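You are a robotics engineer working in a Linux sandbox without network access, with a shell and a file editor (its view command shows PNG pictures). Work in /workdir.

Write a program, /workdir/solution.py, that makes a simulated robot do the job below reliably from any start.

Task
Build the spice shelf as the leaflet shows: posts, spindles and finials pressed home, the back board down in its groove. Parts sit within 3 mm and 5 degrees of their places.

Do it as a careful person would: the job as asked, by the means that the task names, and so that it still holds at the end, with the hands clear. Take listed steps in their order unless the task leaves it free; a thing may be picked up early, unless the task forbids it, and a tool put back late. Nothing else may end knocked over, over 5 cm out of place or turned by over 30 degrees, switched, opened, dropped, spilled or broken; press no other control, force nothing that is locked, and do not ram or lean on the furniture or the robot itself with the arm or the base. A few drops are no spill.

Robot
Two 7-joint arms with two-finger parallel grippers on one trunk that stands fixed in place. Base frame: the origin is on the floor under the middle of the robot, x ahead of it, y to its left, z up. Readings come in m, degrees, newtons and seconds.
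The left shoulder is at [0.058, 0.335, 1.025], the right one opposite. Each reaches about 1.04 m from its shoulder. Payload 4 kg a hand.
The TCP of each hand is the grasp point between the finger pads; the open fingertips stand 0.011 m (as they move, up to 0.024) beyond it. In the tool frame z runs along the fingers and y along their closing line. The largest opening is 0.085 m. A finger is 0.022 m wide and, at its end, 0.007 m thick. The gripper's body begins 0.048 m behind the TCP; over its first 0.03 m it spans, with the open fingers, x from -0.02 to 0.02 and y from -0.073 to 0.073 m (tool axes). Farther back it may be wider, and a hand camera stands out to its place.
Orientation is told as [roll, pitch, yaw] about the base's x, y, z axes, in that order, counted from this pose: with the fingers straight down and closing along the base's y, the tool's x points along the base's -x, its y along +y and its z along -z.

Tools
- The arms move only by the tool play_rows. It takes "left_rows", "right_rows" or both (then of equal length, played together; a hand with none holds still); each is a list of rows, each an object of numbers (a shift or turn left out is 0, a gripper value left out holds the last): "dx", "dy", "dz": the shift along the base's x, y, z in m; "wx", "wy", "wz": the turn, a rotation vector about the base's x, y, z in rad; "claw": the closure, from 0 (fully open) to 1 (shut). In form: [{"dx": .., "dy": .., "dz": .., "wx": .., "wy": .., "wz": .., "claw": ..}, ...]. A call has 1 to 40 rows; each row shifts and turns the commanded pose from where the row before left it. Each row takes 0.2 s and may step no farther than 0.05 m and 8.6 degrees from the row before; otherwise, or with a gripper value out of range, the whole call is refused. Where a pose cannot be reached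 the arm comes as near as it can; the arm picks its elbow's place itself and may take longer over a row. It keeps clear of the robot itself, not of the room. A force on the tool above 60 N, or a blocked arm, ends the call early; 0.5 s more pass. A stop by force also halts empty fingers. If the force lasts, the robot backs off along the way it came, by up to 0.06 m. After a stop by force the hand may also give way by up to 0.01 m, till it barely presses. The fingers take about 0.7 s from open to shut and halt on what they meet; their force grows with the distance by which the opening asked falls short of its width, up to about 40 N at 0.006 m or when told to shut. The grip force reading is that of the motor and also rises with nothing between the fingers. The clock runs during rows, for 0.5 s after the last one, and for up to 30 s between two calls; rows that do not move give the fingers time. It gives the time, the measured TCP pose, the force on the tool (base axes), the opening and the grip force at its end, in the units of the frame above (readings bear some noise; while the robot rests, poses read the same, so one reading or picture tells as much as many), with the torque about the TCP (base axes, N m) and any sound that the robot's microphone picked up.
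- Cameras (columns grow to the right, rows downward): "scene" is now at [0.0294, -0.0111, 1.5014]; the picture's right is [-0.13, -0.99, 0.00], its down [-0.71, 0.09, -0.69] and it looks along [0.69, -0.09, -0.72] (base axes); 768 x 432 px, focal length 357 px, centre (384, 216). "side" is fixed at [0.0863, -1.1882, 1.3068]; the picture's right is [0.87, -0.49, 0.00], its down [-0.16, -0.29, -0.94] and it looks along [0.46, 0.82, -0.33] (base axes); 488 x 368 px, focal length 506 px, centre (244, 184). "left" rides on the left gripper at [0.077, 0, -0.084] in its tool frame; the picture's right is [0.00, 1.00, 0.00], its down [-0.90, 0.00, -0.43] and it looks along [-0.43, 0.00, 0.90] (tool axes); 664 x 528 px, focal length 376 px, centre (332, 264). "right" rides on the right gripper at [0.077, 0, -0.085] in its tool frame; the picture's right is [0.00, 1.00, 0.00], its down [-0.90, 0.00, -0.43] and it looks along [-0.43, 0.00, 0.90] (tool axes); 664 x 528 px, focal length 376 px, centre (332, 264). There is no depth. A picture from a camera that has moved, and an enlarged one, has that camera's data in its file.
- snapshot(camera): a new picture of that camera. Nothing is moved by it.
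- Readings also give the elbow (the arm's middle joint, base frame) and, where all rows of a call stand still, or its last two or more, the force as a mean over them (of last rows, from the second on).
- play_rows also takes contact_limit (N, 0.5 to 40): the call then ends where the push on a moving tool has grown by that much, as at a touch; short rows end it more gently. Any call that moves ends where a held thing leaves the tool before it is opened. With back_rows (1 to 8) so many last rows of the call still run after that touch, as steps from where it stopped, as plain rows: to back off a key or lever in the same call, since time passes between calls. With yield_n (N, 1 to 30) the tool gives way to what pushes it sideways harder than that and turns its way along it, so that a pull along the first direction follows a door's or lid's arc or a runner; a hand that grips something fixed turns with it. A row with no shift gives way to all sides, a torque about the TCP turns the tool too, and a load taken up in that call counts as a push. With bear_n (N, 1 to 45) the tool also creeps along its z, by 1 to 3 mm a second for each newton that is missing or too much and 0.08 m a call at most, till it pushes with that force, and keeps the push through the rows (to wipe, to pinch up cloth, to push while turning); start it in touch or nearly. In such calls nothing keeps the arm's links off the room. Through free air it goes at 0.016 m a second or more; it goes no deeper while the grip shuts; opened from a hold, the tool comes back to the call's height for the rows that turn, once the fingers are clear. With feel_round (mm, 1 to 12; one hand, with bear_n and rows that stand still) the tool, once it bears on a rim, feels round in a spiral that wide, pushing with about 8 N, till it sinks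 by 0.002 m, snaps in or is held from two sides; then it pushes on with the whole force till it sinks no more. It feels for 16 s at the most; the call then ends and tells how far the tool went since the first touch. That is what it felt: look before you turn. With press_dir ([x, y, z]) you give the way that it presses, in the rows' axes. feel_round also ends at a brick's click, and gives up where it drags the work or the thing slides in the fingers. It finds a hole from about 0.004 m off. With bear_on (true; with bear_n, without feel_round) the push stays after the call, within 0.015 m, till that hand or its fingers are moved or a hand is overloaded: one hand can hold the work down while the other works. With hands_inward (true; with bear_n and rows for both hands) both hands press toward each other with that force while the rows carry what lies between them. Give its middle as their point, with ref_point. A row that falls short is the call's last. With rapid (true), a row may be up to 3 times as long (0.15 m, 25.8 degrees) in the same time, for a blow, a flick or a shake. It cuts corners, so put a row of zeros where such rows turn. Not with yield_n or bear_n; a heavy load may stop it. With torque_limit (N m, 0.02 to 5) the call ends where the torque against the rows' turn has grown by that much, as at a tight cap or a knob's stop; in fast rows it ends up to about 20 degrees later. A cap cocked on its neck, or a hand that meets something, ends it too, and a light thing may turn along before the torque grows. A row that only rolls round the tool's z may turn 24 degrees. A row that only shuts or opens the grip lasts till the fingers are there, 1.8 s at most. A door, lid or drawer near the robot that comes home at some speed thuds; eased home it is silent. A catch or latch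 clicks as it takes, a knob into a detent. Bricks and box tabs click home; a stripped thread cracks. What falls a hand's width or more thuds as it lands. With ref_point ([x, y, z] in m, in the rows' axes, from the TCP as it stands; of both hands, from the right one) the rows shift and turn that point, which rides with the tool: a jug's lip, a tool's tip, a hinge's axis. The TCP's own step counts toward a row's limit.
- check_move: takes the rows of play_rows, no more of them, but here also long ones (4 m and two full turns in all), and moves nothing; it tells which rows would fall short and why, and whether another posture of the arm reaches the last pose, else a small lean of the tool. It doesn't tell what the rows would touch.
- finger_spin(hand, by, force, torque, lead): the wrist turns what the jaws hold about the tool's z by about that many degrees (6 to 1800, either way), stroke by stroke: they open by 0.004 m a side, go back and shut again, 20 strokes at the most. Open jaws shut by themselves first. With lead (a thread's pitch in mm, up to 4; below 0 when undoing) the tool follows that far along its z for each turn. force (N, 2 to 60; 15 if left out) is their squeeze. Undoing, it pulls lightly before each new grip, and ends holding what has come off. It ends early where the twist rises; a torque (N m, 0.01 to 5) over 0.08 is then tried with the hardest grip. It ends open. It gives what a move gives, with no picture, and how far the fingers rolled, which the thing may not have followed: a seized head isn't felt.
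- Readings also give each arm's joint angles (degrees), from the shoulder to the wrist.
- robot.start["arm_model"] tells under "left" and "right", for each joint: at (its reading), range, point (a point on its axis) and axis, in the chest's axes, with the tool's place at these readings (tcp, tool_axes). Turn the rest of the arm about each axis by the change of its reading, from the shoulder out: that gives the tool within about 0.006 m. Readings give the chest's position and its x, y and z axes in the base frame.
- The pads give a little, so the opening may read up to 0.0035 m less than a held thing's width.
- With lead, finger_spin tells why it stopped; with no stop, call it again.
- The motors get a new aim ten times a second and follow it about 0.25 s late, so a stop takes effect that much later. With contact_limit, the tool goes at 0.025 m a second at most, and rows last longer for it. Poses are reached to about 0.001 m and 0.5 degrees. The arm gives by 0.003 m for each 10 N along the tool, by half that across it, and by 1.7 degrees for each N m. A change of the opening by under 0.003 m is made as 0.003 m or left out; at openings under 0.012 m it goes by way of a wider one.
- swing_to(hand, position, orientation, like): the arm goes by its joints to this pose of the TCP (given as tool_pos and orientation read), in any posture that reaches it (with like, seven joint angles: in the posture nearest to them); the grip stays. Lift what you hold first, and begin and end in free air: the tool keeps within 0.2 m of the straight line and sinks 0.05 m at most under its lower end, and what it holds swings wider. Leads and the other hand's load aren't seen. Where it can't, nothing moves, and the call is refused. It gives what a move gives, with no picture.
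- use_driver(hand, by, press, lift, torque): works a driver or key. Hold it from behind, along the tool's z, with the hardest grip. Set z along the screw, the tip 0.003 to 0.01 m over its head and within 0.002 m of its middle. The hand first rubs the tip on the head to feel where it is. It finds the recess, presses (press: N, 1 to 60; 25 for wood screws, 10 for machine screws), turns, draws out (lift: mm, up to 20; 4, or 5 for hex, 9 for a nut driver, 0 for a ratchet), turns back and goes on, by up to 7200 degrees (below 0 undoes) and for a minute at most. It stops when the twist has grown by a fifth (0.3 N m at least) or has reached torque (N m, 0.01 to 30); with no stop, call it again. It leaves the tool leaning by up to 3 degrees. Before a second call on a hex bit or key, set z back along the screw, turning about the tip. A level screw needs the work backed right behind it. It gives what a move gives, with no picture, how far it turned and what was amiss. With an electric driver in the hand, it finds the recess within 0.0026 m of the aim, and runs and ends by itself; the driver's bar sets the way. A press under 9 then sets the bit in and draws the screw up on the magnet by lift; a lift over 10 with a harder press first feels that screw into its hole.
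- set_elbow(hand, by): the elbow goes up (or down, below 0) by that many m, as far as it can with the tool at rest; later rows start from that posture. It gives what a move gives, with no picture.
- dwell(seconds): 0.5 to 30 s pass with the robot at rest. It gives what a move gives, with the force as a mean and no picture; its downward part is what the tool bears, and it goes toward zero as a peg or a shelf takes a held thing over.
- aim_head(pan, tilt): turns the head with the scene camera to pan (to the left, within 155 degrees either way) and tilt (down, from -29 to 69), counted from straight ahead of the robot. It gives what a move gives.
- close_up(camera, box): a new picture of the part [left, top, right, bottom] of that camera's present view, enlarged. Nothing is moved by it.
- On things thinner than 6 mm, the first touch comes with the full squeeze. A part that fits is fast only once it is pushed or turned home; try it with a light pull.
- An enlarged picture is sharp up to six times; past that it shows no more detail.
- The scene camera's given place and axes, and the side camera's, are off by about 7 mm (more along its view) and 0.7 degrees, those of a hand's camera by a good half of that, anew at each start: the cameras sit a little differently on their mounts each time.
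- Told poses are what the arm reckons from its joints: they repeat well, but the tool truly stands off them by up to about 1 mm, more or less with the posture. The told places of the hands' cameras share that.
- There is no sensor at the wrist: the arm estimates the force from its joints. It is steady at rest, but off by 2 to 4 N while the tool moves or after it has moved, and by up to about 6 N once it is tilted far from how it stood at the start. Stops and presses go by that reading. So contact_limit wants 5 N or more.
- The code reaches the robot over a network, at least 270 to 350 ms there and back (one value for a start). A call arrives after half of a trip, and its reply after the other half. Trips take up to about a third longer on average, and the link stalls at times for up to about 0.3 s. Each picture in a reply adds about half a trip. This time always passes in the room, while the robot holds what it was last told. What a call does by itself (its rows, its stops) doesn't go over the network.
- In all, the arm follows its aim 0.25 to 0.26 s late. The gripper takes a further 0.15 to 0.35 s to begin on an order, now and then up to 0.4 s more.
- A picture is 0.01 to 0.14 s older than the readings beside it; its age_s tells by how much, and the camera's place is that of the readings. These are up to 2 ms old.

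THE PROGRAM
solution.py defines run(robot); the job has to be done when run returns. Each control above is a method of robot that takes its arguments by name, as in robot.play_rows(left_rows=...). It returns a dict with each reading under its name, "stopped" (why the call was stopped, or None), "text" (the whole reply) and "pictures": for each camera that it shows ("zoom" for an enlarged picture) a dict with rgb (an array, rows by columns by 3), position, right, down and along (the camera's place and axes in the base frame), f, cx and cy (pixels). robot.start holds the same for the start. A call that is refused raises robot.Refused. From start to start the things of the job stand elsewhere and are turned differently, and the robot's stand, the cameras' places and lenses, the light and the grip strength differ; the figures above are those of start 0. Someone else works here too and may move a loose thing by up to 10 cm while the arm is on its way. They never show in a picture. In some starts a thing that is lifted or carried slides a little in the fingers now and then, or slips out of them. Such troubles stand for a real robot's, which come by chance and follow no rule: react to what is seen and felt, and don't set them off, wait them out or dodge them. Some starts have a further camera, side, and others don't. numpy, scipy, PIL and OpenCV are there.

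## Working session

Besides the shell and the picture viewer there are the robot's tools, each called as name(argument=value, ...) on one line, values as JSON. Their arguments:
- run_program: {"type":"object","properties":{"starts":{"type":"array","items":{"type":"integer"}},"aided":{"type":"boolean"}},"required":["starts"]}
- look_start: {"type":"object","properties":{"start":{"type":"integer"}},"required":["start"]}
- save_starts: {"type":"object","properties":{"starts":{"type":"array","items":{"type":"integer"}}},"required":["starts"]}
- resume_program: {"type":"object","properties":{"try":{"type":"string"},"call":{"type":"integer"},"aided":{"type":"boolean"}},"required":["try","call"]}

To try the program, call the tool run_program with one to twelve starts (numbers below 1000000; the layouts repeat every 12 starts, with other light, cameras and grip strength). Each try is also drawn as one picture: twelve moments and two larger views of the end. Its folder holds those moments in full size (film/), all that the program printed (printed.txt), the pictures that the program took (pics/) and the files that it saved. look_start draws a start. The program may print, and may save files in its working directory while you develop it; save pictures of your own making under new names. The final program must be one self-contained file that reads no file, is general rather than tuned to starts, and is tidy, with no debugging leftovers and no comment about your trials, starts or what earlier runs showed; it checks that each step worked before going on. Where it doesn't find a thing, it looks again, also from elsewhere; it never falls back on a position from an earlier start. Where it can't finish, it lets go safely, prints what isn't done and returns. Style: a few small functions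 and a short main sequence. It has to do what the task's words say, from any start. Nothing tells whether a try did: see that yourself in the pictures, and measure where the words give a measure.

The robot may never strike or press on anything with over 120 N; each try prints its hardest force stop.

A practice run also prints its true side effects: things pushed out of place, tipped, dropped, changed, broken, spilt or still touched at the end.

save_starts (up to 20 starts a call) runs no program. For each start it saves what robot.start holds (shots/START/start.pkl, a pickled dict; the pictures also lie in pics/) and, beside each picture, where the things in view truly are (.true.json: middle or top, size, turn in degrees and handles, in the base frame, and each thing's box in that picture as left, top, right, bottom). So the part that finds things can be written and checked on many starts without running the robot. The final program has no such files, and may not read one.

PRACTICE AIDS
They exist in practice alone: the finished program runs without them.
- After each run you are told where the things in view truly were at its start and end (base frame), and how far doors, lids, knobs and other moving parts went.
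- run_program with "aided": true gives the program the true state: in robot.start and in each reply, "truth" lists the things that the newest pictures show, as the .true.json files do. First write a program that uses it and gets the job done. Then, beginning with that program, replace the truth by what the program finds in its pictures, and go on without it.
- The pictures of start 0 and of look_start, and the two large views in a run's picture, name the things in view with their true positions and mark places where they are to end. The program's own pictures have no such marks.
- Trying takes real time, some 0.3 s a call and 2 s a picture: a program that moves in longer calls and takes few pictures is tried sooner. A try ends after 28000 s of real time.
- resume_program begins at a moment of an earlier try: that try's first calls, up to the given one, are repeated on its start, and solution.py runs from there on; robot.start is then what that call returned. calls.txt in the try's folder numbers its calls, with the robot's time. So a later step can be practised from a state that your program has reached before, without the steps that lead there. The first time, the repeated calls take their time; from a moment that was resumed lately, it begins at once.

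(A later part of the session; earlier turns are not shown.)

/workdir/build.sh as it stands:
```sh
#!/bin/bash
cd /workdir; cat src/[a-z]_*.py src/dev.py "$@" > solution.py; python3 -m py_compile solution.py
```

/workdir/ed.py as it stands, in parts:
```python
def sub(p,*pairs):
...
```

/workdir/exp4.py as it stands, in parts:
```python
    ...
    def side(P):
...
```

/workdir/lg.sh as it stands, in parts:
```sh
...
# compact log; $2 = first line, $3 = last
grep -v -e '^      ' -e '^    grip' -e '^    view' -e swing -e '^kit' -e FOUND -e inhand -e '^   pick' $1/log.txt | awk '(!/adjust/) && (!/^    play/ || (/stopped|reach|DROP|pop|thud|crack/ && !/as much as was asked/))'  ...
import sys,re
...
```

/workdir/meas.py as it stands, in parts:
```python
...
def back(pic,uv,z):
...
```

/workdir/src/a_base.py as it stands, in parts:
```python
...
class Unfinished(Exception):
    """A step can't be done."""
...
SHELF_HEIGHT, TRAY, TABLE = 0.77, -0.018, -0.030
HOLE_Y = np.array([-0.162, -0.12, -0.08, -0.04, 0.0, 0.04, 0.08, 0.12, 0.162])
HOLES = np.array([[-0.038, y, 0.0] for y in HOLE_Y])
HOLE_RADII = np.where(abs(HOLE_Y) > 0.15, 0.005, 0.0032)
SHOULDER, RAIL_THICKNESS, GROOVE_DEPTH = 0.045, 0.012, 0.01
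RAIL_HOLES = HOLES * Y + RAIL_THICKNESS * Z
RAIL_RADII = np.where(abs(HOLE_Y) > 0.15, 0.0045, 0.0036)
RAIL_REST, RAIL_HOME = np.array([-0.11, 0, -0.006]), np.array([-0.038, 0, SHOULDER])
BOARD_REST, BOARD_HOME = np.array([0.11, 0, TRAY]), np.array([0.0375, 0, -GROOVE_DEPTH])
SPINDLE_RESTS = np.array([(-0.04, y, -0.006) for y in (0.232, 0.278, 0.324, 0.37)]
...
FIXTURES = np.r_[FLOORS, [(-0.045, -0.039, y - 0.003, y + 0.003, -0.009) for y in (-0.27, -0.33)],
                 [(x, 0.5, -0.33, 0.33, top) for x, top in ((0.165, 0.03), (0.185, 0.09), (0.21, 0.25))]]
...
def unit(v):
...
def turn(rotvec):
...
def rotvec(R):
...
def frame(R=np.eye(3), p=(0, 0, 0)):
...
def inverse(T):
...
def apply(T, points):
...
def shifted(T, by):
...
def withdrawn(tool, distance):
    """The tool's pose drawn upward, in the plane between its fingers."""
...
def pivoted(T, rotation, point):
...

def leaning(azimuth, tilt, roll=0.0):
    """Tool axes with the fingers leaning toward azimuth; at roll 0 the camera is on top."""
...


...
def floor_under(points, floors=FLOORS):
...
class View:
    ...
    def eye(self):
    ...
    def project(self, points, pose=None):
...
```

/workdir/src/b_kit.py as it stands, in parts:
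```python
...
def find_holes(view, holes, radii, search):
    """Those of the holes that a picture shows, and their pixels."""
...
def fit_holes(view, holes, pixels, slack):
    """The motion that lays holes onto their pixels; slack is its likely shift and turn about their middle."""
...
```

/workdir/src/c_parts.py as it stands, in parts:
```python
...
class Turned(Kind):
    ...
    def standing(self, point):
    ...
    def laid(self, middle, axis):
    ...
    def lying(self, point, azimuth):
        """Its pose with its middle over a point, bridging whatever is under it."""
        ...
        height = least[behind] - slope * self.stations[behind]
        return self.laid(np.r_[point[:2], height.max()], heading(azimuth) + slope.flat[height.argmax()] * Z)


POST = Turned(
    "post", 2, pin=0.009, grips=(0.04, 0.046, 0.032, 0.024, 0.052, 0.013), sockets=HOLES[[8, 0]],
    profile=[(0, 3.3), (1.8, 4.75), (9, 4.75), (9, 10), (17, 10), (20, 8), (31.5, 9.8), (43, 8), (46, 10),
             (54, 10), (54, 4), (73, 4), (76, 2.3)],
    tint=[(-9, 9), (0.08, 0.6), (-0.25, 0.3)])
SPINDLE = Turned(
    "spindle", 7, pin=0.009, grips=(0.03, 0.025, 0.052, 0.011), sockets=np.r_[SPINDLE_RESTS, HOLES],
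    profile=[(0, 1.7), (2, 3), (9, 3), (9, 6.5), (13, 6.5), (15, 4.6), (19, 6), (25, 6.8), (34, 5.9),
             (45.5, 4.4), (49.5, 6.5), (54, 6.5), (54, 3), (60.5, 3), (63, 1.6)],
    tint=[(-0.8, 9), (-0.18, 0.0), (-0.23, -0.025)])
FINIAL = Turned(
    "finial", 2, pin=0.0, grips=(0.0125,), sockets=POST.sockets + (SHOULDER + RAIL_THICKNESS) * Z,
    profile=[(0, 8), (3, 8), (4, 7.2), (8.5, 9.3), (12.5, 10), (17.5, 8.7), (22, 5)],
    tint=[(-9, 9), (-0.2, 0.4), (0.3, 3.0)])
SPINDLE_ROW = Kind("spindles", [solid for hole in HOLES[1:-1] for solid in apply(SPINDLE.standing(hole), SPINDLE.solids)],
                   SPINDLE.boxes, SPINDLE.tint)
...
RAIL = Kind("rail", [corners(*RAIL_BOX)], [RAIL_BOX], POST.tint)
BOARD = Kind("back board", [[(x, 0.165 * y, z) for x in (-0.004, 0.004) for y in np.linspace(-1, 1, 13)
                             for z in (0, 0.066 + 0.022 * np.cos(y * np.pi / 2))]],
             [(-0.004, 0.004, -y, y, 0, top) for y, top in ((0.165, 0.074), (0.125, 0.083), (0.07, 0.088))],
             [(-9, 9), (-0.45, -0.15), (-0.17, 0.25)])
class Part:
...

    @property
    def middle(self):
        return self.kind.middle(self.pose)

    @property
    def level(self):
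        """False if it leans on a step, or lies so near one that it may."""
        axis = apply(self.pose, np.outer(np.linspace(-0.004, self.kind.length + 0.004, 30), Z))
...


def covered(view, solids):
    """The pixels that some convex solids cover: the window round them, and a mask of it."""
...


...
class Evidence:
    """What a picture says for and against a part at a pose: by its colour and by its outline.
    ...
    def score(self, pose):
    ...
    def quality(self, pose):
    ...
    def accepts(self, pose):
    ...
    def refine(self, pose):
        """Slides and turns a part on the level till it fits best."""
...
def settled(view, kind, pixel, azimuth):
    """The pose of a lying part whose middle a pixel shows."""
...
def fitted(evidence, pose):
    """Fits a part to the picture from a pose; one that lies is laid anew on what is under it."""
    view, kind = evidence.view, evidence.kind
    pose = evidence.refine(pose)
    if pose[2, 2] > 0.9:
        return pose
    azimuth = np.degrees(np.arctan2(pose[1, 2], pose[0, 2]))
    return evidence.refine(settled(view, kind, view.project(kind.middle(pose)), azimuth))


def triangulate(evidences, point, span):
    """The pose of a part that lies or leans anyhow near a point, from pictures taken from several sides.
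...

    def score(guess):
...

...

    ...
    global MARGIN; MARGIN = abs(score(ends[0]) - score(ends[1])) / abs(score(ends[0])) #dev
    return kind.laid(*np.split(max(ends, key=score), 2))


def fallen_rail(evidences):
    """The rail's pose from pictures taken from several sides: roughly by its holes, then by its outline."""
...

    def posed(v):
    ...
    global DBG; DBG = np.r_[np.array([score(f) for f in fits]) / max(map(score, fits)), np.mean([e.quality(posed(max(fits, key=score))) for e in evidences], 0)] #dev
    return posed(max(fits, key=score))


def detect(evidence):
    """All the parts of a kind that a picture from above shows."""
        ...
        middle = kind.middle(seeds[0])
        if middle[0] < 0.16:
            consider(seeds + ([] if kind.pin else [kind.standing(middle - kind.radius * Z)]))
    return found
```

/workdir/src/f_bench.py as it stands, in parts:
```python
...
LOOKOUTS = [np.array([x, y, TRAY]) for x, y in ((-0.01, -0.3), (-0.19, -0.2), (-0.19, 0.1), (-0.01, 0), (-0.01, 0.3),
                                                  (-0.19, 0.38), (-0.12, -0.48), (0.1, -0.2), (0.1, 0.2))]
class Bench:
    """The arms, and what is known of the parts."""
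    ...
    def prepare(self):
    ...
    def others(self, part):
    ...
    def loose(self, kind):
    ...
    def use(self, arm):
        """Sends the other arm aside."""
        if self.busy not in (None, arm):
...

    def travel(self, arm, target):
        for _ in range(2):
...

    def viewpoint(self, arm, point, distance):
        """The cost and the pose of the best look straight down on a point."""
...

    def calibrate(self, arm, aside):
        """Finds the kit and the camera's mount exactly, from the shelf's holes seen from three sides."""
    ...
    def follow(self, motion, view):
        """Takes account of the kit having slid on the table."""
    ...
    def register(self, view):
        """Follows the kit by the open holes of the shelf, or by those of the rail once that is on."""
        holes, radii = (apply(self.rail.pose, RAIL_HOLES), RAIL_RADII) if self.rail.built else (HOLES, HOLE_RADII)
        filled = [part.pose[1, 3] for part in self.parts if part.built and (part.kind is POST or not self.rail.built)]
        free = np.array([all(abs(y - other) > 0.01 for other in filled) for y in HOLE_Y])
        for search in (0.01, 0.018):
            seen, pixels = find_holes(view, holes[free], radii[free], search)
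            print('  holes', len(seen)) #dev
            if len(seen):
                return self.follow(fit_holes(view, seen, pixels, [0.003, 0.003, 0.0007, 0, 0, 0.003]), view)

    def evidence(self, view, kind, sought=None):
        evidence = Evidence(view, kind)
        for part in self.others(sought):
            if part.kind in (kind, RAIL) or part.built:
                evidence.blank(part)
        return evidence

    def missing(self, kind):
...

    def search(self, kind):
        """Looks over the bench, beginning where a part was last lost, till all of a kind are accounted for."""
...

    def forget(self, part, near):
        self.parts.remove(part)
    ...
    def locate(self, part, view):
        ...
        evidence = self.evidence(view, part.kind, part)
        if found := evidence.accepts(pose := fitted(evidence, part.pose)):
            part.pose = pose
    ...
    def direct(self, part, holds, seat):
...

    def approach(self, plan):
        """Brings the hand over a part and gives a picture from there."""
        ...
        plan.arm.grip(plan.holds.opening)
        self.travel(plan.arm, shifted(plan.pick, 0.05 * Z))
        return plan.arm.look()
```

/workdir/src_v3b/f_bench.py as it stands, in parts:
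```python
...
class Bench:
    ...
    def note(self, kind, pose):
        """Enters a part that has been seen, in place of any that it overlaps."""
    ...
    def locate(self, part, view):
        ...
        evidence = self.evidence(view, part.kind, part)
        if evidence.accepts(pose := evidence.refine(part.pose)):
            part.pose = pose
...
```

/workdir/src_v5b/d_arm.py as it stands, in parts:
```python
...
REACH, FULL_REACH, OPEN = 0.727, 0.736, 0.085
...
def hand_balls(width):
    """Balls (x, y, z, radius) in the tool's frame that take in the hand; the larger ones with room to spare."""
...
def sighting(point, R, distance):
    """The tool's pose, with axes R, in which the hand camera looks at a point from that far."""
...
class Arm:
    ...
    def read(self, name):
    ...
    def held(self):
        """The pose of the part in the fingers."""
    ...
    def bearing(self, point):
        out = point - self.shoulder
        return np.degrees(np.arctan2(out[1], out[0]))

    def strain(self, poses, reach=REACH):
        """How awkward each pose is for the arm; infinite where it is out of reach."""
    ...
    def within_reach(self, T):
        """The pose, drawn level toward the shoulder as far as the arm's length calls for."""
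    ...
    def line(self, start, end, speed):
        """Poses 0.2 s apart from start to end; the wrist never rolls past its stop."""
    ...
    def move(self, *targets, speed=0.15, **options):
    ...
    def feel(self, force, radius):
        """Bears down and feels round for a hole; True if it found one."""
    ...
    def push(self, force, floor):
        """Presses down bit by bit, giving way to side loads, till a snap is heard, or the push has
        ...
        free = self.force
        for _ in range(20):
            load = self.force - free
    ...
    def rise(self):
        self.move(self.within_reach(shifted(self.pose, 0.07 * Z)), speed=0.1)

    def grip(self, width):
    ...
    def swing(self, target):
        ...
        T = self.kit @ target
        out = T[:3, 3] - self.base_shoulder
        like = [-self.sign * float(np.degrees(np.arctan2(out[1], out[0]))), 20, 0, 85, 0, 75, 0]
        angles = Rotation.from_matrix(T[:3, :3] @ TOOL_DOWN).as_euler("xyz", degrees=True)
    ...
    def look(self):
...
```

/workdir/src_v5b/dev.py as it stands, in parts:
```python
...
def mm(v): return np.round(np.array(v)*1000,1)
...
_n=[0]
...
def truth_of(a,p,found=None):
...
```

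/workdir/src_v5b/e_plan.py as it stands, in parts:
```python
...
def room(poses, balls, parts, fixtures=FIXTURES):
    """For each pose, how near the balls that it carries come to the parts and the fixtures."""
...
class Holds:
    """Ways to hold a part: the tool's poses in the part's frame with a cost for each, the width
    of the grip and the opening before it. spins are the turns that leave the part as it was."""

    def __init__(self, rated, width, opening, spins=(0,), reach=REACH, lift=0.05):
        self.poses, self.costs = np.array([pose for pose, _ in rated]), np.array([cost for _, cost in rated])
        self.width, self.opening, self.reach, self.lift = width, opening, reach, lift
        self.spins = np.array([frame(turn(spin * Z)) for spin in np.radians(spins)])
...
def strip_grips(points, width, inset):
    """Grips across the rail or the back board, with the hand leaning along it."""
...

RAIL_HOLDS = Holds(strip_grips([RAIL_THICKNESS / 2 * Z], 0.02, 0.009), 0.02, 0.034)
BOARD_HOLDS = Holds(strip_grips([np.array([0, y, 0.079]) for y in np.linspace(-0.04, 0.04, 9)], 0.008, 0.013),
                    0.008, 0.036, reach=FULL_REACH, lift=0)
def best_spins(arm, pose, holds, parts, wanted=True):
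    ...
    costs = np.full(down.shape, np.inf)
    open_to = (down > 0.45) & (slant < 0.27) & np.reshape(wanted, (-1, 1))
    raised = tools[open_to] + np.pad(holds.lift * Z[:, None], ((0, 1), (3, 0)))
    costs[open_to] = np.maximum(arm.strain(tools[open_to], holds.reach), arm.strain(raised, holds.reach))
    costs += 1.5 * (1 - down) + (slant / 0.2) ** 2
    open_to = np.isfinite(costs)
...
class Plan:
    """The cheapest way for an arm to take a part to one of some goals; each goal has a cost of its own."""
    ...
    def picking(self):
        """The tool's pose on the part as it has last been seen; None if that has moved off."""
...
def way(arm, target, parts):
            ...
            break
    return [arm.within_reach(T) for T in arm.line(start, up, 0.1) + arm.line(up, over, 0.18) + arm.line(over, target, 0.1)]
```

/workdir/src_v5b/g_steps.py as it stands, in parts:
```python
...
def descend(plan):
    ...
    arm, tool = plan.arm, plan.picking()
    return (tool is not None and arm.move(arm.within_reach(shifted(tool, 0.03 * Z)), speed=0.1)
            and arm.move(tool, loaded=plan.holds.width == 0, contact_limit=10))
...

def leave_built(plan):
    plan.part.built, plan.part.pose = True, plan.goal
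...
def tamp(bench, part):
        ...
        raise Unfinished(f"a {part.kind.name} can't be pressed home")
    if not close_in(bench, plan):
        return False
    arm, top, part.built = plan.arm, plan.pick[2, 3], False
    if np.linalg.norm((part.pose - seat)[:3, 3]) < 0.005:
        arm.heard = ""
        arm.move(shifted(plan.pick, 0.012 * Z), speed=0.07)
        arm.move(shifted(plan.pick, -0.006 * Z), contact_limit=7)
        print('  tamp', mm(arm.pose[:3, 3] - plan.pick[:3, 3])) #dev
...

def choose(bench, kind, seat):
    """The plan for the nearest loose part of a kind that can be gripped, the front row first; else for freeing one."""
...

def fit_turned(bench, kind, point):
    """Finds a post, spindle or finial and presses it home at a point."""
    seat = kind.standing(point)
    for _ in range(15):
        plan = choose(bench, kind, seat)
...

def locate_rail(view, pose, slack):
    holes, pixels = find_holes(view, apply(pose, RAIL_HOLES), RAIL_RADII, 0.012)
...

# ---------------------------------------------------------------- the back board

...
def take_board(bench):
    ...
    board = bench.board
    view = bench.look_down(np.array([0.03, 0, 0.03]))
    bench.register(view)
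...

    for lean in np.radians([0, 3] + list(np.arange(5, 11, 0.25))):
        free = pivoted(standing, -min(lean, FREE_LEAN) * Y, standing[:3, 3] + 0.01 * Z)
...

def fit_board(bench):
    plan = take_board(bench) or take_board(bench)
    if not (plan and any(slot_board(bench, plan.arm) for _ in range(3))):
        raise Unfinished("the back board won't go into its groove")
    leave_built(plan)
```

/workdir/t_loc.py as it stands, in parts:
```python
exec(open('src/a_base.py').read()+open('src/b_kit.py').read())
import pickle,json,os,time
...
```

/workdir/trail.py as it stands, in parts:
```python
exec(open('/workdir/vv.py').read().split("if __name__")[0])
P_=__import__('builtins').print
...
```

```bash
cd /workdir && python3 - <<'E'
import sys;sys.path.insert(0,'/workdir')
from ed import sub
sub('a_base.py',
 '''def leaning(''','''def azimuth_of(v):
    return np.degrees(np.arctan2(v[1], v[0]))


def leaning(''',
 'BOARD_REST, BOARD_HOME =','RAIL_ASIDE = np.array([-0.127, 0, -0.006])\nBOARD_REST, BOARD_HOME =')
sub('c_parts.py',
 ('''        """False if it leans on a step, or''','def covered'),
'''        """True if it stands upright or lies flat."""
        return self.pose[2, 2] > 0.999 or abs(self.pose[2, 2]) < 0.001


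''',
 '''    view, kind = evidence.view, evidence.kind
    pose = evidence.refine(pose)
    if pose[2, 2] > 0.9:
        return pose
    azimuth = np.degrees(np.arctan2(pose[1, 2], pose[0, 2]))
    return evidence.refine(settled(view, kind, view.project(kind.middle(pose)), azimuth))
''','''    view, kind, pose = evidence.view, evidence.kind, evidence.refine(pose)
    if pose[2, 2] > 0.9:
        return pose
    return evidence.refine(settled(view, kind, view.project(kind.middle(pose)), azimuth_of(pose[:3, 2])))
''',
 '''    return kind.laid(*np.split(max(ends, key=score), 2))
''','''    best = max(ends, key=lambda guess: score(guess) * (1 + 0.03 * (unit(guess[3:])[2] > 0.85)))
    return kind.plainest(kind.laid(best[:3], best[3:]))
''',
 '''slope.flat[height.argmax()] * Z)
''','''slope.flat[height.argmax()] * Z)

    def plainest(self, pose):
        """The pose in which it simply lies or stands in a socket, if that is all but the same as a measured one."""
        ends = np.outer([0, self.length], Z)
        plain = [self.lying(self.middle(pose), azimuth_of(pose[:3, 2])), *map(self.standing, self.sockets)]
        return next((T for T in plain if abs(apply(T, ends) - apply(pose, ends)).max() < 0.0035), pose)
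''',
 '''    return posed(max(fits, key=score))
''','''    pose = posed(max(fits, key=score))
    floor = floor_under(apply(pose, RAIL.points)).max()
    flat = frame(row[:3, :3], np.r_[pose[:2, 3], floor])
    return flat if pose[2, 2] > 0.98 and pose[2, 3] < floor + 0.003 else pose


def locate_rail(view, pose):
    """Slides and turns the rail till its holes lie on those in a picture."""
    holes, pixels = find_holes(view, apply(pose, RAIL_HOLES), RAIL_RADII, 0.012)
    print('   rail holes', len(holes), mm(pose[:3, 3])) #dev
    return fit_holes(view, holes, pixels, [0.01, 0.01, 0, 0, 0, 0.03]) @ pose if len(holes) > 1 else pose
''',
 '        if middle[0] < 0.16:\n','        if -0.3 < middle[0] < (0.16 if abs(middle[1]) < 0.33 else 0.3) and abs(middle[1]) < 0.56:\n')
sub('d_arm.py',
 '''        out = point - self.shoulder
        return np.degrees(np.arctan2(out[1], out[0]))
''','''        return azimuth_of(point - self.shoulder)
''',
 '''        out = T[:3, 3] - self.base_shoulder
        like = [-self.sign * float(np.degrees(np.arctan2(out[1], out[0]))), 20,''','''        like = [-self.sign * float(azimuth_of(T[:3, 3] - self.base_shoulder)), 20,''',
 'self.within_reach(shifted(self.pose, 0.07 * Z))','self.within_reach(withdrawn(self.pose, 0.07))',
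 '''    @property
    def balls(self):''','''    @property
    def wound(self):
        """Whether the elbow or the wrist has turned far toward a stop."""
        return (abs(self.read("joint angles")[2::2]) > (75, 100, 150)).any()

    @property
    def balls(self):''')
sub('e_plan.py',
 '''    of the grip and the opening before it. spins are the turns that leave the part as it was."""

    def __init__(self, rated, width, opening, spins=(0,), reach=REACH, lift=0.05):''',
 '''    of the grip and the opening before it. spins are the turns that leave the part as it was;
    slant is how steep the fingers' closing line may be."""

    def __init__(self, rated, width, opening, spins=(0,), reach=REACH, lift=0.05, slant=0.27):''',
 'self.width, self.opening, self.reach, self.lift = width, opening, reach, lift','self.width, self.opening, self.reach, self.lift, self.slant = width, opening, reach, lift, slant',
 '(slant < 0.27)','(slant < holds.slant)','(slant / 0.2) ** 2','1.8 * (slant / holds.slant) ** 2',
 'RAIL_HOLDS = Holds(strip_grips([RAIL_THICKNESS / 2 * Z], 0.02, 0.009), 0.02, 0.034)\n',
'''def rail_holds(roll, spare):
    """Grips with the fingers rolled about the rail's length; aslant, they take it by two of its edges."""
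    roll, middle = np.radians(roll) * Y, RAIL.centre * Z
    width = abs(turn(roll)[0]) @ (0.02, 0, RAIL_THICKNESS)
    rated = [(pivoted(pose, roll, middle), cost + 300 * (0.009 - inset) + abs(np.sin(2 * roll[1])))
             for inset in (0.009, 0.005)
             for pose, cost in strip_grips(middle + np.outer([0, -0.02, 0.02, -0.04, 0.04], Y), width, inset)]
    return Holds(rated, width, width + spare, slant=0.8)


''',
 '''    return [arm.within_reach(T) for T in arm.line(start, up, 0.1) + arm.line(up, over, 0.18) + arm.line(over, target, 0.1)]''',
 '''    upright, across = (0.07, 0.07) if arm.load else (0.1, 0.18)
    poses = arm.line(start, up, upright) + arm.line(up, over, across) + arm.line(over, target, upright)
    return [arm.within_reach(T) for T in poses]''')
sub('f_bench.py',
 ('''        """Sends the other arm aside."""''','    def travel'),
'''        """Sends the other arm aside; one that has wound itself up goes there too, and unwinds."""
        if self.busy and (self.busy is not arm or self.busy.wound):
            self.travel(self.busy, self.busy.rest)
            if self.busy.wound:
                print('  unwind', self.busy.read('joint angles').round()) #dev
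                self.busy.swing(self.busy.rest)
        self.busy = arm

''',
 ('    def viewpoint','    def calibrate'),
'''    def viewpoint(self, arm, point, distance, side):
        """The cost and the pose of the best look at a point: straight down, or aslant from a side (1 or -1)."""
        angles = ((50, 42), side * np.array([70, 50, 90, 30])) if side else ((25, 32, 40, 48), (0, -30, 30, -60, 60))
        poses = np.array([sighting(point, leaning(arm.bearing(point) + swing, tilt), distance)
                          for tilt, swing in itertools.product(*angles)])
        costs = arm.strain(poses) + 0.1 * np.arange(len(poses))
        costs[room(poses, hand_balls(OPEN), self.parts) < 0.012] = np.inf
        return costs.min(), poses[costs.argmin()]

    def look_down(self, point, distance=0.3, side=0):
        """A picture from over a point, or None if neither hand gets there."""
        costs = [self.viewpoint(arm, point, distance, side)[0] + 1.5 * (arm is not self.busy)
                 + 3 * np.linalg.norm(point - arm.shoulder) for arm in self.arms]
        if not np.isfinite(min(costs)):
            return None
        arm = self.arms[int(np.argmin(costs))]
        self.use(arm)
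        self.travel(arm, self.viewpoint(arm, point, distance, side)[1])
        if arm.width < 0.08:
            arm.grip(OPEN)
        return self.register(arm.look())

''',
 ('''        """Follows the kit by the open holes''','    def evidence'),
'''        """Follows the kit by the open holes of the shelf, or by those of the rail once that is on.
        Till then it follows the rail, too. Gives the picture back."""
        rail = self.rail
        holes, radii = (apply(rail.pose, RAIL_HOLES), RAIL_RADII) if rail.built else (HOLES, HOLE_RADII)
        filled = [part.pose[1, 3] for part in self.parts if part.built and (part.kind is POST or not rail.built)]
        free = np.array([all(abs(y - other) > 0.01 for other in filled) for y in HOLE_Y])
        for search in (0.01, 0.018):
            seen, pixels = find_holes(view, holes[free], radii[free], search)
            print('  holes', len(seen)) #dev
            if len(seen):
                self.follow(fit_holes(view, seen, pixels, [0.003, 0.003, 0.0007, 0, 0, 0.003]), view)
                break
        if not rail.built:
            rail.pose = locate_rail(view, rail.pose)
        return view

''',
 '''            if part.kind in (kind, RAIL) or part.built:''','''            if part.kind in (kind, RAIL) or part.built:''',
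 ('    def search','    def forget'),
'''    def search(self, kind, closely=False):
        """Looks over the bench, beginning where a part was last lost, till all of a kind are accounted for."""
        for point in [self.lost_at] + sorted(LOOKOUTS, key=lambda point: np.linalg.norm(point - self.lost_at)):
            view = self.missing(kind) and self.look_down(point)
            if view and closely:
                likely = [part.middle for part in detect(self.evidence(view, kind))]
                print('  likely', mm(likely).round().tolist()) #dev
                for place in likely + [point] * (point is self.lost_at):
                    self.survey(kind, place)
            elif view:
                for each in filter(self.missing, (POST, SPINDLE, FINIAL)):
                    self.parts += detect(self.evidence(view, each))
                    for p in self.loose(each): truth_of(self.busy, p) #dev

    def survey(self, kind, point):
        """Looks at a place from three sides for a missing part, however it lies or leans there."""
        views = [self.look_down(point * (1, 1, 0), 0.25, side) for side in (1, 0, -1) if self.missing(kind)]
        evidences = [self.evidence(view, kind) for view in views if view]
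        if len(evidences) > 1:
            pose = triangulate(evidences, point, 0.06)
            print('  SURVEY', _n[0], len(evidences), mm(kind.middle(pose)).round(), pose[:3, 2].round(2), np.mean([e.quality(pose) for e in evidences], 0).round(2), round(MARGIN, 3)) #dev
            if sum(evidence.accepts(pose) for evidence in evidences) > 1:
                self.parts.append(Part(kind, pose))
                truth_of(self.busy, self.parts[-1]) #dev

    def find_rail(self):
        views = [self.look_down(x * X, 0.28) for x in (-0.08, -0.2, 0.02)]
        self.rail.pose = fallen_rail([self.evidence(view, RAIL, self.rail) for view in views if view])
        print('  RAIL', _n[0], mm(self.rail.middle), np.degrees(rotvec(self.rail.pose[:3, :3])).round(), [(mm(apply(inverse(self.busy.kit), t['centre'])).round(), t['tilt']) for t in self.busy.truth if 'rail' in t['name']]) #dev

''',
 'pose := fitted(evidence, part.pose)','pose := evidence.refine(part.pose)',
 '''    def approach(self, plan):''','''    def plan_rail(self, point):
        """How to lay the rail on its rests, flat or so little rolled that it falls flat."""
        rolled = [(pivoted(frame(p=point + 0.01 * abs(np.sin(roll)) * Z), roll * Y, point), 3 * abs(roll))
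                  for roll in np.radians([0, 20, -20, 40, -40])]
        return cheapest(Plan(arm, self.rail, rail_holds(roll, 0.009), rolled, self.others(self.rail))
                        for arm in self.arms for roll in range(-90, 91, 30))

    def approach(self, plan):''',
 'self.travel(plan.arm, shifted(plan.pick, 0.05 * Z))','self.travel(plan.arm, withdrawn(plan.pick, 0.05))')
sub('g_steps.py',
 'arm.within_reach(shifted(tool, 0.03 * Z))','arm.within_reach(withdrawn(tool, 0.03))',
 '''def leave_built(''','''def move_rail(bench, point):
    """Lays the rail on its rests at a point, if it can be gripped, and sees where it has come to lie."""
    if plan := bench.plan_rail(point):
        bench.register(bench.approach(plan))
        try:
            if take(plan):
                lay(bench, plan.arm, plan.placing())
        except Dropped:
            let_go(plan.arm)
        bench.find_rail()


def leave_built(''',
 ('def choose','def fit_turned'),
'''def options(bench, parts, seat):
    """Plans for loose parts, the plainest first: to grip one, to do so with the rail moved aside, to free one."""
    yield from (bench.plan(part, seat) for part in parts)
    rail = bench.rail
    near = any(room(part.pose[None], part.kind.core, [rail], FIXTURES[:0]) < 0.03 for part in parts)
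    if near and not rail.built and rail.middle[0] > RAIL_ASIDE[0] + 0.008:
        move_rail(bench, RAIL_ASIDE)
        yield from (bench.plan(part, seat) for part in parts)
    yield from map(bench.plan_shove, parts)


def choose(bench, kind, seat):
    """The plan for a loose part of a kind: one that is in the seat's way, else the nearest, the front row first."""
    bench.search(kind, closely=kind is not FINIAL)
    bench.search(kind)
    parts = sorted(bench.loose(kind), key=lambda part: abs(part.middle[1] - seat[1, 3]) + part.middle[0] / 2)
    parts = [part for part in parts if room(seat[None], kind.core, [part], FIXTURES[:0]) < 0.002] or parts
    if plan := next(filter(None, options(bench, parts, seat)), None):
        return plan
    raise Unfinished(f"no {kind.name} can be {'gripped' if parts else 'found'}")


''',
 'for _ in range(15):','for _ in range(20):',
 '''            if not close_in(bench, plan):
                continue
            if plan.holds.width == 0:
                shove(bench, plan)
            elif not take(plan):
                continue
''','''            if not close_in(bench, plan) or plan.picking() is None:
                continue
            if plan.holds.width == 0:
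                shove(bench, plan)
            elif not take(plan):
                bench.forget(plan.part, plan.part.middle)
''',
 ('def locate_rail','# ---------------------------------------------------------------- the back board'),
'''def seat_rail(bench, plan):
    """Takes the rail and lowers it over the pins; True if it has come down on the shoulders."""
    arm = plan.arm
    bench.use(arm)
    view = bench.look_down(np.array([-0.02, 0, 0.03]), 0.25)
    bench.follow(Evidence(view, SPINDLE_ROW).refine(np.eye(4)), view)
    bench.register(bench.approach(plan))
    if not take(plan):
        return False
    tool = plan.placing()
    bench.travel(arm, shifted(tool, 0.035 * Z))
    arm.look() #dev
    note(arm) #dev
    arm.move(shifted(tool, 0.027 * Z), speed=0.05)
    arm.heard = ""
    arm.move(shifted(tool, -0.01 * Z), contact_limit=7)
    print('  touch', mm(arm.pose[:3, 3] - tool[:3, 3])) #dev
    if arm.pose[2, 3] > tool[2, 3] + 0.004:
        arm.feel(10, 3)
    arm.push(15, tool[2, 3] - 0.003)
    print('  pressed', mm(arm.pose[:3, 3] - tool[:3, 3]), arm.snapped) #dev
    if arm.pose[2, 3] > tool[2, 3] + 0.002:
        lay(bench, arm, frame(p=RAIL_REST) @ inverse(arm.hold))
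        return False
    leave_built(plan)
    return True


def fit_rail(bench):
    """Puts the rail on; if it has fallen askew or into a corner, it is first laid on its rests again."""
    rail = bench.rail
    for _ in range(8):
        plan = rail.level and bench.direct(rail, rail_holds(0, 0.014), frame(p=RAIL_HOME))
        if not plan:
            move_rail(bench, RAIL_REST)
            continue
        try:
            if seat_rail(bench, plan):
                return
        except Dropped:
            let_go(plan.arm)
        bench.find_rail()
    raise Unfinished("the rail won't go on")


''',
 ('''    view = bench.look_down(np.array([0.03, 0, 0.03]))''','''    for lean in'''),
'''    evidence = Evidence(bench.look_down(np.array([0.03, 0, 0.03])), BOARD)
    places = (evidence.refine(frame(p=p)) for p in (BOARD_REST, BOARD_HOME, 0.02 * X, 0.078 * X + TRAY * Z))
    if (standing := next(filter(evidence.accepts, places), None)) is None:
        raise Unfinished("the back board isn't seen standing")
    print('  board', mm(standing[:3, 3]), np.degrees(rotvec(standing[:3, :3])).round(2)) #dev
''',
 ('def fit_board',None),
'''def fit_board(bench):
    for _ in range(4):
        try:
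            if plan := take_board(bench):
                if not any(slot_board(bench, plan.arm) for _ in range(3)):
                    break
                return leave_built(plan)
        except Dropped:
            let_go(bench.busy)
    raise Unfinished("the back board won't go into its groove")

''')
E
./build.sh
cat > trail2.py <<'E'
exec(open('/workdir/tl.py').read())
P_=__import__('builtins').print
print=lambda *a,**k:None
def one(a):
    i,(x,z,roll)=a
    b=fakebench(i);b.parts=b.parts[:2]+[Part(SPINDLE,SPINDLE.standing(h)) for h in HOLES[1:8]]+[Part(POST,POST.standing(h)) for h in POST.sockets]
    b.rail.pose=frame(turn(np.radians(roll)*Y),(x/1e3,0,z/1e3))@frame(p=-.006*Z)
    t=time.time();d=b.rail.level and b.direct(b.rail,rail_holds(0,.014),frame(p=RAIL_HOME))
    p=d or b.plan_rail(RAIL_REST)
    if not p: return i,x,z,roll,None
    h=inverse(p.start)@p.pick
    return i,x,z,roll,'direct' if d else 'relay',p.arm.side[0],round(p.cost,1),'w%.0f'%(p.holds.width*1e3),'y%.0f'%(apply(h,Z*.012)[1]*1e3),'slant %.0f'%np.degrees(np.arcsin(p.pick[2,1])),'goal %.0f'%np.degrees(rotvec(p.goal[:3,:3])[1]),round(time.time()-t,1)
if __name__=='__main__':
    from multiprocessing import Pool
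    C=[(-110,0,0),(-83,0,0),(-72,0,0),(-62,3,-36),(-79,-6,40),(-79,-6,-40),(-78,-12,0),(-78,-8,90),(-110,4,90),(-15,6,0),(0,6,0),(-38,73,0),(-38,51,0),(-150,-18,-20)]
    with Pool(2) as p:
        R=p.map(one,[(i,c) for c in C for i in (1,5)])
    for a,b in zip(R[::2],R[1::2]): P_(*a[1:],'|',*b[4:])
E
python3 trail2.py
```

```text
-110 0 0 direct r 0.8 w20 y-0 slant 0 goal 0 0.1 | direct l 0.7 w20 y0 slant 0 goal 0 0.0
-83 0 0 relay l 4.9 w23 y0 slant -30 goal 20 0.4 | relay l 5.1 w23 y0 slant -30 goal 20 0.3
-72 0 0 relay l 4.9 w23 y0 slant -30 goal 20 0.4 | relay l 5.1 w23 y0 slant -30 goal 20 0.3
-62 3 -36 relay l 3.6 w20 y-20 slant -36 goal 0 0.3 | relay l 3.7 w20 y-20 slant -36 goal 0 0.3
-79 -6 40 None | None
-79 -6 -40 None | None
-78 -12 0 None | None
-78 -8 90 None | None
-110 4 90 relay l 5.1 w12 y0 slant 0 goal 40 0.3 | relay l 6.0 w12 y-0 slant 0 goal 40 0.3
-15 6 0 None | None
0 6 0 None | None
-38 73 0 direct r 0.7 w20 y-0 slant 0 goal 0 0.1 | direct l 0.7 w20 y0 slant 0 goal 0 0.0
-38 51 0 direct r 1.1 w20 y-0 slant 0 goal 0 0.0 | direct l 1.0 w20 y0 slant 0 goal 0 0.0
-150 -18 -20 None | None
```

```bash
cd /workdir && python3 - <<'E'
import sys;sys.path.insert(0,'/workdir')
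from ed import sub
sub('e_plan.py','for inset in (0.009, 0.005)','for inset in (0.009, 0.005, 0.002)')
sub('f_bench.py','rail_holds(roll, 0.009)','rail_holds(roll, 0.006)','range(-90, 91, 30))','range(-90, 91, 15))')
E
sed -i 's/(-150,-18,-20)/(-138,-10,-30),(-170,-24,0),(-158,-24,0)/' trail2.py; python3 trail2.py | cut -c1-120
```

```text
-110 0 0 direct r 0.8 w20 y-0 slant 0 goal 0 0.1 | direct l 0.7 w20 y0 slant 0 goal 0 0.1
-83 0 0 relay l 1.8 w22 y0 slant -15 goal 0 1.1 | relay l 1.7 w22 y0 slant -15 goal 0 1.0
-72 0 0 relay l 4.8 w23 y0 slant -30 goal 20 1.0 | relay l 4.8 w22 y-20 slant -15 goal 0 0.9
-62 3 -36 relay l 3.4 w20 y-20 slant -36 goal 0 1.0 | relay l 3.6 w20 y-20 slant -36 goal 0 0.9
-79 -6 40 relay l 6.5 w20 y0 slant -20 goal 40 0.9 | relay l 6.6 w20 y0 slant -20 goal 40 0.9
-79 -6 -40 relay l 5.4 w22 y0 slant -25 goal -20 0.9 | relay l 5.5 w22 y0 slant -25 goal -20 0.9
-78 -12 0 None | None
-78 -8 90 None | None
-110 4 90 relay l 4.9 w12 y0 slant 0 goal 40 0.9 | relay l 5.4 w12 y-1 slant 0 goal 40 0.8
-15 6 0 None | None
0 6 0 None | None
-38 73 0 direct r 0.7 w20 y-0 slant 0 goal 0 0.1 | direct l 0.7 w20 y0 slant 0 goal 0 0.1
-38 51 0 direct r 1.1 w20 y-0 slant 0 goal 0 0.1 | direct l 1.0 w20 y0 slant 0 goal 0 0.1
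-138 -10 -30 relay l 3.0 w22 y0 slant -15 goal -20 1.0 | relay l 3.1 w22 y0 slant -15 goal -20 0.9
-170 -24 0 None | None
-158 -24 0 None | None
```

```bash
cd /workdir && cat > inject.py <<'E'

# practice only: lets go of carried parts at random, to exercise the recovery
_rng=np.random.default_rng(None)
_N=[0,0];_MAX=[4,1]
_travel=Bench.travel
def _drop(arm,poses,k):
    path=[arm.base_aim]+[arm.kit@T for T in poses[:k]][:38]
    rows=[dict(zip(("dx","dy","dz","wx","wy","wz"),np.r_[b[:3,3]-a[:3,3],rotvec(b[:3,:3]@a[:3,:3].T)].tolist())) for a,b in zip(path,path[1:])]
    rows[max(0,len(rows)-3)]['claw']=float(max(0,1-(arm.width+.02)/OPEN))
    kind=arm.load.kind.name
    arm.reading=arm.robot.play_rows(**{arm.side+'_rows':rows+[{},{}]});arm.base_aim=arm.base_pose
    print('INJECT',kind,mm(arm.held[:3,3]).round(),k,len(poses))
    arm.grip(0)
def _travel2(self,arm,target):
    if arm.load and np.linalg.norm((target-arm.pose)[:3,3])>.04 and np.linalg.norm((arm.picked-arm.pose)[:3,3])<.005:
        poses=way(arm,target,self.others(arm.load));kind=arm.load.kind
        if kind is RAIL and _N[1]<_MAX[1] and sum(p.built for p in self.parts)==9:
            _N[1]+=1;_drop(arm,poses,len(poses)+int(_rng.integers(-2,4)))
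        elif isinstance(kind,Turned) and _N[0]<_MAX[0] and _rng.random()<.36:
            _N[0]+=1;_drop(arm,poses,int(_rng.integers(5,min(len(poses),28)+3)))
    _travel(self,arm,target)
Bench.travel=_travel2
def run(robot):
    bench=Bench(robot);bench.prepare()
    for name,step,*a in STEPS[:-1]:
        try: step(bench,*a)
        except (Unfinished,Dropped,robot.Refused) as e:
            print('\nRESULT fail',name,e)
            if bench.busy.load: let_go(bench.busy)
            if a: a[0].count-=bench.missing(a[0])
    bench.use(None)
E
./build.sh inject.py
```

```text
(no output)
```

run_program(starts=[500,501,502,509], aided=true)

```text
start 500: the program ran to its end; ended at 1276 s after 495 calls; force stops 0; side effects: none; picture: runs/022_start500/film.png
truly, at the start (base frame, m): gallery rail middle [0.605, -0.08, 0.77], turned -90.0 degrees; arched back board middle [0.825, -0.08, 0.796], turned -90.0 degrees; turned spindle middle [0.675, 0.29, 0.786], turned -90.0 degrees; turned spindle middle [0.675, 0.244, 0.786], turned -90.0 degrees; turned spindle middle [0.675, 0.198, 0.786], turned -90.0 degrees; turned spindle middle [0.675, 0.152, 0.786], turned -90.0 degrees; turned spindle middle [0.75, 0.267, 0.786], turned -90.0 degrees; turned spindle middle [0.75, 0.221, 0.786], turned -90.0 degrees; turned spindle middle [0.75, 0.175, 0.786], turned -90.0 degrees; corner post middle [0.84, -0.38, 0.762], turned 162.0 degrees; brass finial middle [0.597, -0.281, 0.763], turned -70.0 degrees; corner post middle [0.807, -0.411, 0.762], turned -127.0 degrees; brass finial middle [0.705, -0.315, 0.763], turned -178.0 degrees; oak shelf board middle [0.715, -0.08, 0.761], turned -90.0 degrees; shelf kit board middle [0.715, -0.08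, 0.756], turned -90.0 degrees; lettered mug middle [0.44, 0.945, 0.978], turned -38.0 degrees
truly, at the end (base frame, m): gallery rail middle [0.545, -0.083, 0.746], turned -89.0 degrees; arched back board middle [0.825, -0.08, 0.796], turned -90.0 degrees; turned spindle middle [0.677, -0.08, 0.793], turned -159.0 degrees; turned spindle middle [0.677, -0.12, 0.793], turned -146.0 degrees; turned spindle middle [0.678, 0.04, 0.793], turned -35.0 degrees; turned spindle middle [0.677, -0.2, 0.793], turned 95.0 degrees; turned spindle middle [0.677, -0.04, 0.793], turned -99.0 degrees; turned spindle middle [0.678, 0.0, 0.793], turned -96.0 degrees; turned spindle middle [0.677, -0.16, 0.793], turned -147.0 degrees; corner post middle [0.678, 0.082, 0.799], turned -91.0 degrees; brass finial middle [0.678, 0.082, 0.839], turned -73.0 degrees; corner post middle [0.677, -0.242, 0.799], turned -65.0 degrees; brass finial middle [0.677, -0.242, 0.839], turned 180.0 degrees; lettered mug middle [0.44, 0.945, 0.978], turned -38.0 degrees; water bottle middle [0.581, 0.964, 1.046], turned 20.0 degrees; water bottle cap middle [0.581, 0.964, 1.168], turned 20.0 degrees

start 501: the program ran to its end; ended at 876 s after 377 calls; force stops 0; side effects: none; picture: runs/022_start501/film.png
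truly, at the start (base frame, m): gallery rail middle [0.605, -0.03, 0.77], turned -90.0 degrees; arched back board middle [0.825, -0.03, 0.796], turned -90.0 degrees; turned spindle middle [0.675, 0.34, 0.786], turned -90.0 degrees; turned spindle middle [0.675, 0.294, 0.786], turned -90.0 degrees; turned spindle middle [0.675, 0.248, 0.786], turned -90.0 degrees; turned spindle middle [0.675, 0.202, 0.786], turned -90.0 degrees; turned spindle middle [0.75, 0.317, 0.786], turned -90.0 degrees; turned spindle middle [0.75, 0.271, 0.786], turned -90.0 degrees; turned spindle middle [0.75, 0.225, 0.786], turned -90.0 degrees; corner post middle [0.815, -0.225, 0.762], turned 169.0 degrees; brass finial middle [0.521, -0.019, 0.75], turned -111.0 degrees; corner post middle [0.782, -0.35, 0.762], turned -146.0 degrees; brass finial middle [0.67, -0.36, 0.763], turned -90.0 degrees; oak shelf board middle [0.715, -0.03, 0.761], turned -90.0 degrees; shelf kit board middle [0.715, -0.03, 0.756], turned -90.0 degrees
truly, at the end (base frame, m): gallery rail middle [0.634, -0.03, 0.762], turned -90.0 degrees; arched back board middle [0.825, -0.03, 0.796], turned -90.0 degrees; turned spindle middle [0.678, 0.051, 0.793], turned -150.0 degrees; turned spindle middle [0.678, -0.029, 0.793], turned 176.0 degrees; turned spindle middle [0.678, -0.109, 0.793], turned -152.0 degrees; turned spindle middle [0.678, -0.149, 0.793], turned 180.0 degrees; turned spindle middle [0.678, 0.091, 0.793], turned -161.0 degrees; turned spindle middle [0.678, 0.011, 0.793], turned -160.0 degrees; turned spindle middle [0.678, -0.069, 0.793], turned -77.0 degrees; corner post middle [0.678, 0.133, 0.799], turned -126.0 degrees; brass finial middle [0.678, 0.133, 0.839], turned -164.0 degrees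; corner post middle [0.678, -0.191, 0.799], turned 145.0 degrees; brass finial middle [0.678, -0.191, 0.839], turned -93.0 degrees

start 502: the program ran to its end; ended at 1549 s after 605 calls; force stops 0; side effects: none; picture: runs/022_start502/film.png
truly, at the start (base frame, m): gallery rail middle [0.605, -0.03, 0.77], turned -90.0 degrees; arched back board middle [0.825, -0.03, 0.796], turned -90.0 degrees; turned spindle middle [0.675, 0.34, 0.786], turned -90.0 degrees; turned spindle middle [0.675, 0.294, 0.786], turned -90.0 degrees; turned spindle middle [0.675, 0.248, 0.786], turned -90.0 degrees; turned spindle middle [0.675, 0.202, 0.786], turned -90.0 degrees; turned spindle middle [0.75, 0.317, 0.786], turned -90.0 degrees; turned spindle middle [0.75, 0.271, 0.786], turned -90.0 degrees; turned spindle middle [0.75, 0.225, 0.786], turned -90.0 degrees; corner post middle [0.739, -0.259, 0.762], turned 30.0 degrees; brass finial middle [0.576, -0.281, 0.763], turned 103.0 degrees; corner post middle [0.814, -0.345, 0.762], turned 154.0 degrees; brass finial middle [0.633, -0.299, 0.763], turned -27.0 degrees; oak shelf board middle [0.715, -0.03, 0.761], turned -90.0 degrees
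truly, at the end (base frame, m): gallery rail middle [0.547, -0.026, 0.746], turned -90.0 degrees; arched back board middle [0.825, -0.03, 0.796], turned -90.0 degrees; turned spindle middle [0.678, 0.05, 0.793], turned -105.0 degrees; turned spindle middle [0.678, 0.09, 0.793], turned 47.0 degrees; turned spindle middle [0.678, -0.11, 0.793], turned -152.0 degrees; turned spindle middle [0.678, -0.15, 0.793], turned 178.0 degrees; turned spindle middle [0.678, 0.01, 0.793], turned 135.0 degrees; turned spindle middle [0.678, -0.03, 0.793], turned -160.0 degrees; turned spindle middle [0.678, -0.07, 0.793], turned -160.0 degrees; corner post middle [0.678, 0.132, 0.799], turned -153.0 degrees; brass finial middle [0.678, 0.132, 0.839], turned 144.0 degrees; corner post middle [0.678, -0.192, 0.799], turned -3.0 degrees; brass finial middle [0.678, -0.192, 0.839], turned -37.0 degrees

start 509: the program ran to its end; ended at 763 s after 345 calls; force stops 0; side effects: none; picture: runs/022_start509/film.png
truly, at the start (base frame, m): gallery rail middle [0.52, 0.406, 0.77], turned -45.0 degrees; arched back board middle [0.675, 0.562, 0.796], turned -45.0 degrees; turned spindle middle [0.308, 0.718, 0.786], turned -45.0 degrees; turned spindle middle [0.34, 0.685, 0.786], turned -45.0 degrees; turned spindle middle [0.373, 0.653, 0.786], turned -45.0 degrees; turned spindle middle [0.405, 0.62, 0.786], turned -45.0 degrees; turned spindle middle [0.377, 0.754, 0.786], turned -45.0 degrees; turned spindle middle [0.41, 0.722, 0.786], turned -45.0 degrees; turned spindle middle [0.442, 0.689, 0.786], turned -45.0 degrees; corner post middle [0.856, 0.369, 0.762], turned 122.0 degrees; brass finial middle [0.692, 0.235, 0.763], turned 135.0 degrees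; corner post middle [0.905, 0.345, 0.762], turned -154.0 degrees; brass finial middle [0.718, 0.315, 0.763], turned 54.0 degrees; oak shelf board middle [0.598, 0.484, 0.761], turned -45.0 degrees; shelf kit board middle [0.598, 0.484, 0.756], turned -45.0 degrees
truly, at the end (base frame, m): gallery rail middle [0.541, 0.427, 0.762], turned -45.0 degrees; arched back board middle [0.676, 0.562, 0.796], turned -45.0 degrees; turned spindle middle [0.515, 0.514, 0.793], turned -118.0 degrees; turned spindle middle [0.572, 0.457, 0.793], turned -149.0 degrees; turned spindle middle [0.628, 0.401, 0.793], turned -146.0 degrees; turned spindle middle [0.657, 0.373, 0.793], turned -63.0 degrees; turned spindle middle [0.487, 0.542, 0.793], turned -116.0 degrees; turned spindle middle [0.544, 0.486, 0.793], turned -148.0 degrees; turned spindle middle [0.6, 0.429, 0.793], turned -65.0 degrees; corner post middle [0.457, 0.572, 0.799], turned 21.0 degrees; brass finial middle [0.686, 0.343, 0.839], turned -172.0 degrees; corner post middle [0.686, 0.343, 0.799], turned -161.0 degrees; brass finial middle [0.457, 0.572, 0.839], turned 151.0 degrees; oak shelf board middle [0.599, 0.484, 0.761], turned -45.0 degrees; shelf kit board middle [0.598, 0.484, 0.756], turned -45.0 degrees
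```

```bash
cd /workdir; sed -i "s/-e '^   pick'/-e '^   pick' -e '^   rail holes'/; s/l=re.sub(r'^PLAN (\\\\w)\\\\w\*( board)? (\\\\w)\\\\w\* (\\\\w+) w\\\\d+ cost/l=re.sub(r'^PLAN (\\\\w)\\\\w*( board)? (\\\\w)\\\\w* (\\\\w+) w\\\\d+ cost/" lg.sh; for s in 500 501 502 509; do echo "== $s"; ./lg.sh runs/022_start$s | grep -E '^r[lr] ' | cut -c1-420; done
```

```text
== 500
rr 1.7 [-109 0 0];RAIL 79 [-127 -0 -0] [0 0 2] [(array([-127., -1., 0]), 0)]
rr 0.8 [-127 0 0];holes 0;holes 0;holes 0;holes 0;holes 0;holes 0;holes 0;holes 0;RAIL 109 [-170.1 -5.9 -24] [0 0 0] [(array([-171., -4., -24]), 180)];;RESULT fail the rail the rail won't go on
== 501
rl 1.0 [-110 0 0];holes 0;holes 0;INJECT rail [-51 -0 79] 11 13;DROP t 764.9 p [-49.5 3.4 98.9] ;holes 0;holes 0;holes 0;holes 0;holes 0;holes 0;RAIL 70 [44.4 -2 -5.4] [0 -55 -0] [(array([-82., -1., -8]), 90)];;RESULT fail the rail the rail won't go on
== 502
rl 0.4 [-116 0 0];unwind [-83 47 -99 84 47 101 -44];holes 0;holes 0;RAIL 69 [-126.7 -0 0] [0 0 -1] [(array([-127., 1., -0]), 0)]
rl 1.0 [-125 -0 0];holes 0;holes 0;holes 0;holes 0;holes 0;holes 0;holes 0;holes 0;RAIL 123 [-168.9 2.1 -24] [0 0 0] [(array([-169., 5., -24]), 180)];;RESULT fail the rail the rail won't go on
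== 509
rl 0.7 [-110 0 0];holes 0;holes 0;INJECT rail [-38 0 80] 16 14;DROP t 599.6 p [-38.1 0 100.7] ;holes 0;holes 0;holes 0;holes 0;holes 0;holes 0;RAIL 63 [19.1 8.6 16.9] [2 34 -8] [(array([-81., 0., -7]), 90)]
rl 2.3 [19 9 17] [0.55 -0.08 0.83];holes 0;holes 0;holes 0;holes 0;holes 0;holes 0;holes 0;holes 0;RAIL 67 [31.5 8.1 -12.7] [0 27 0] [(array([-81., 0., -7]), 90)];;RESULT fail the rail the rail won't go on
```

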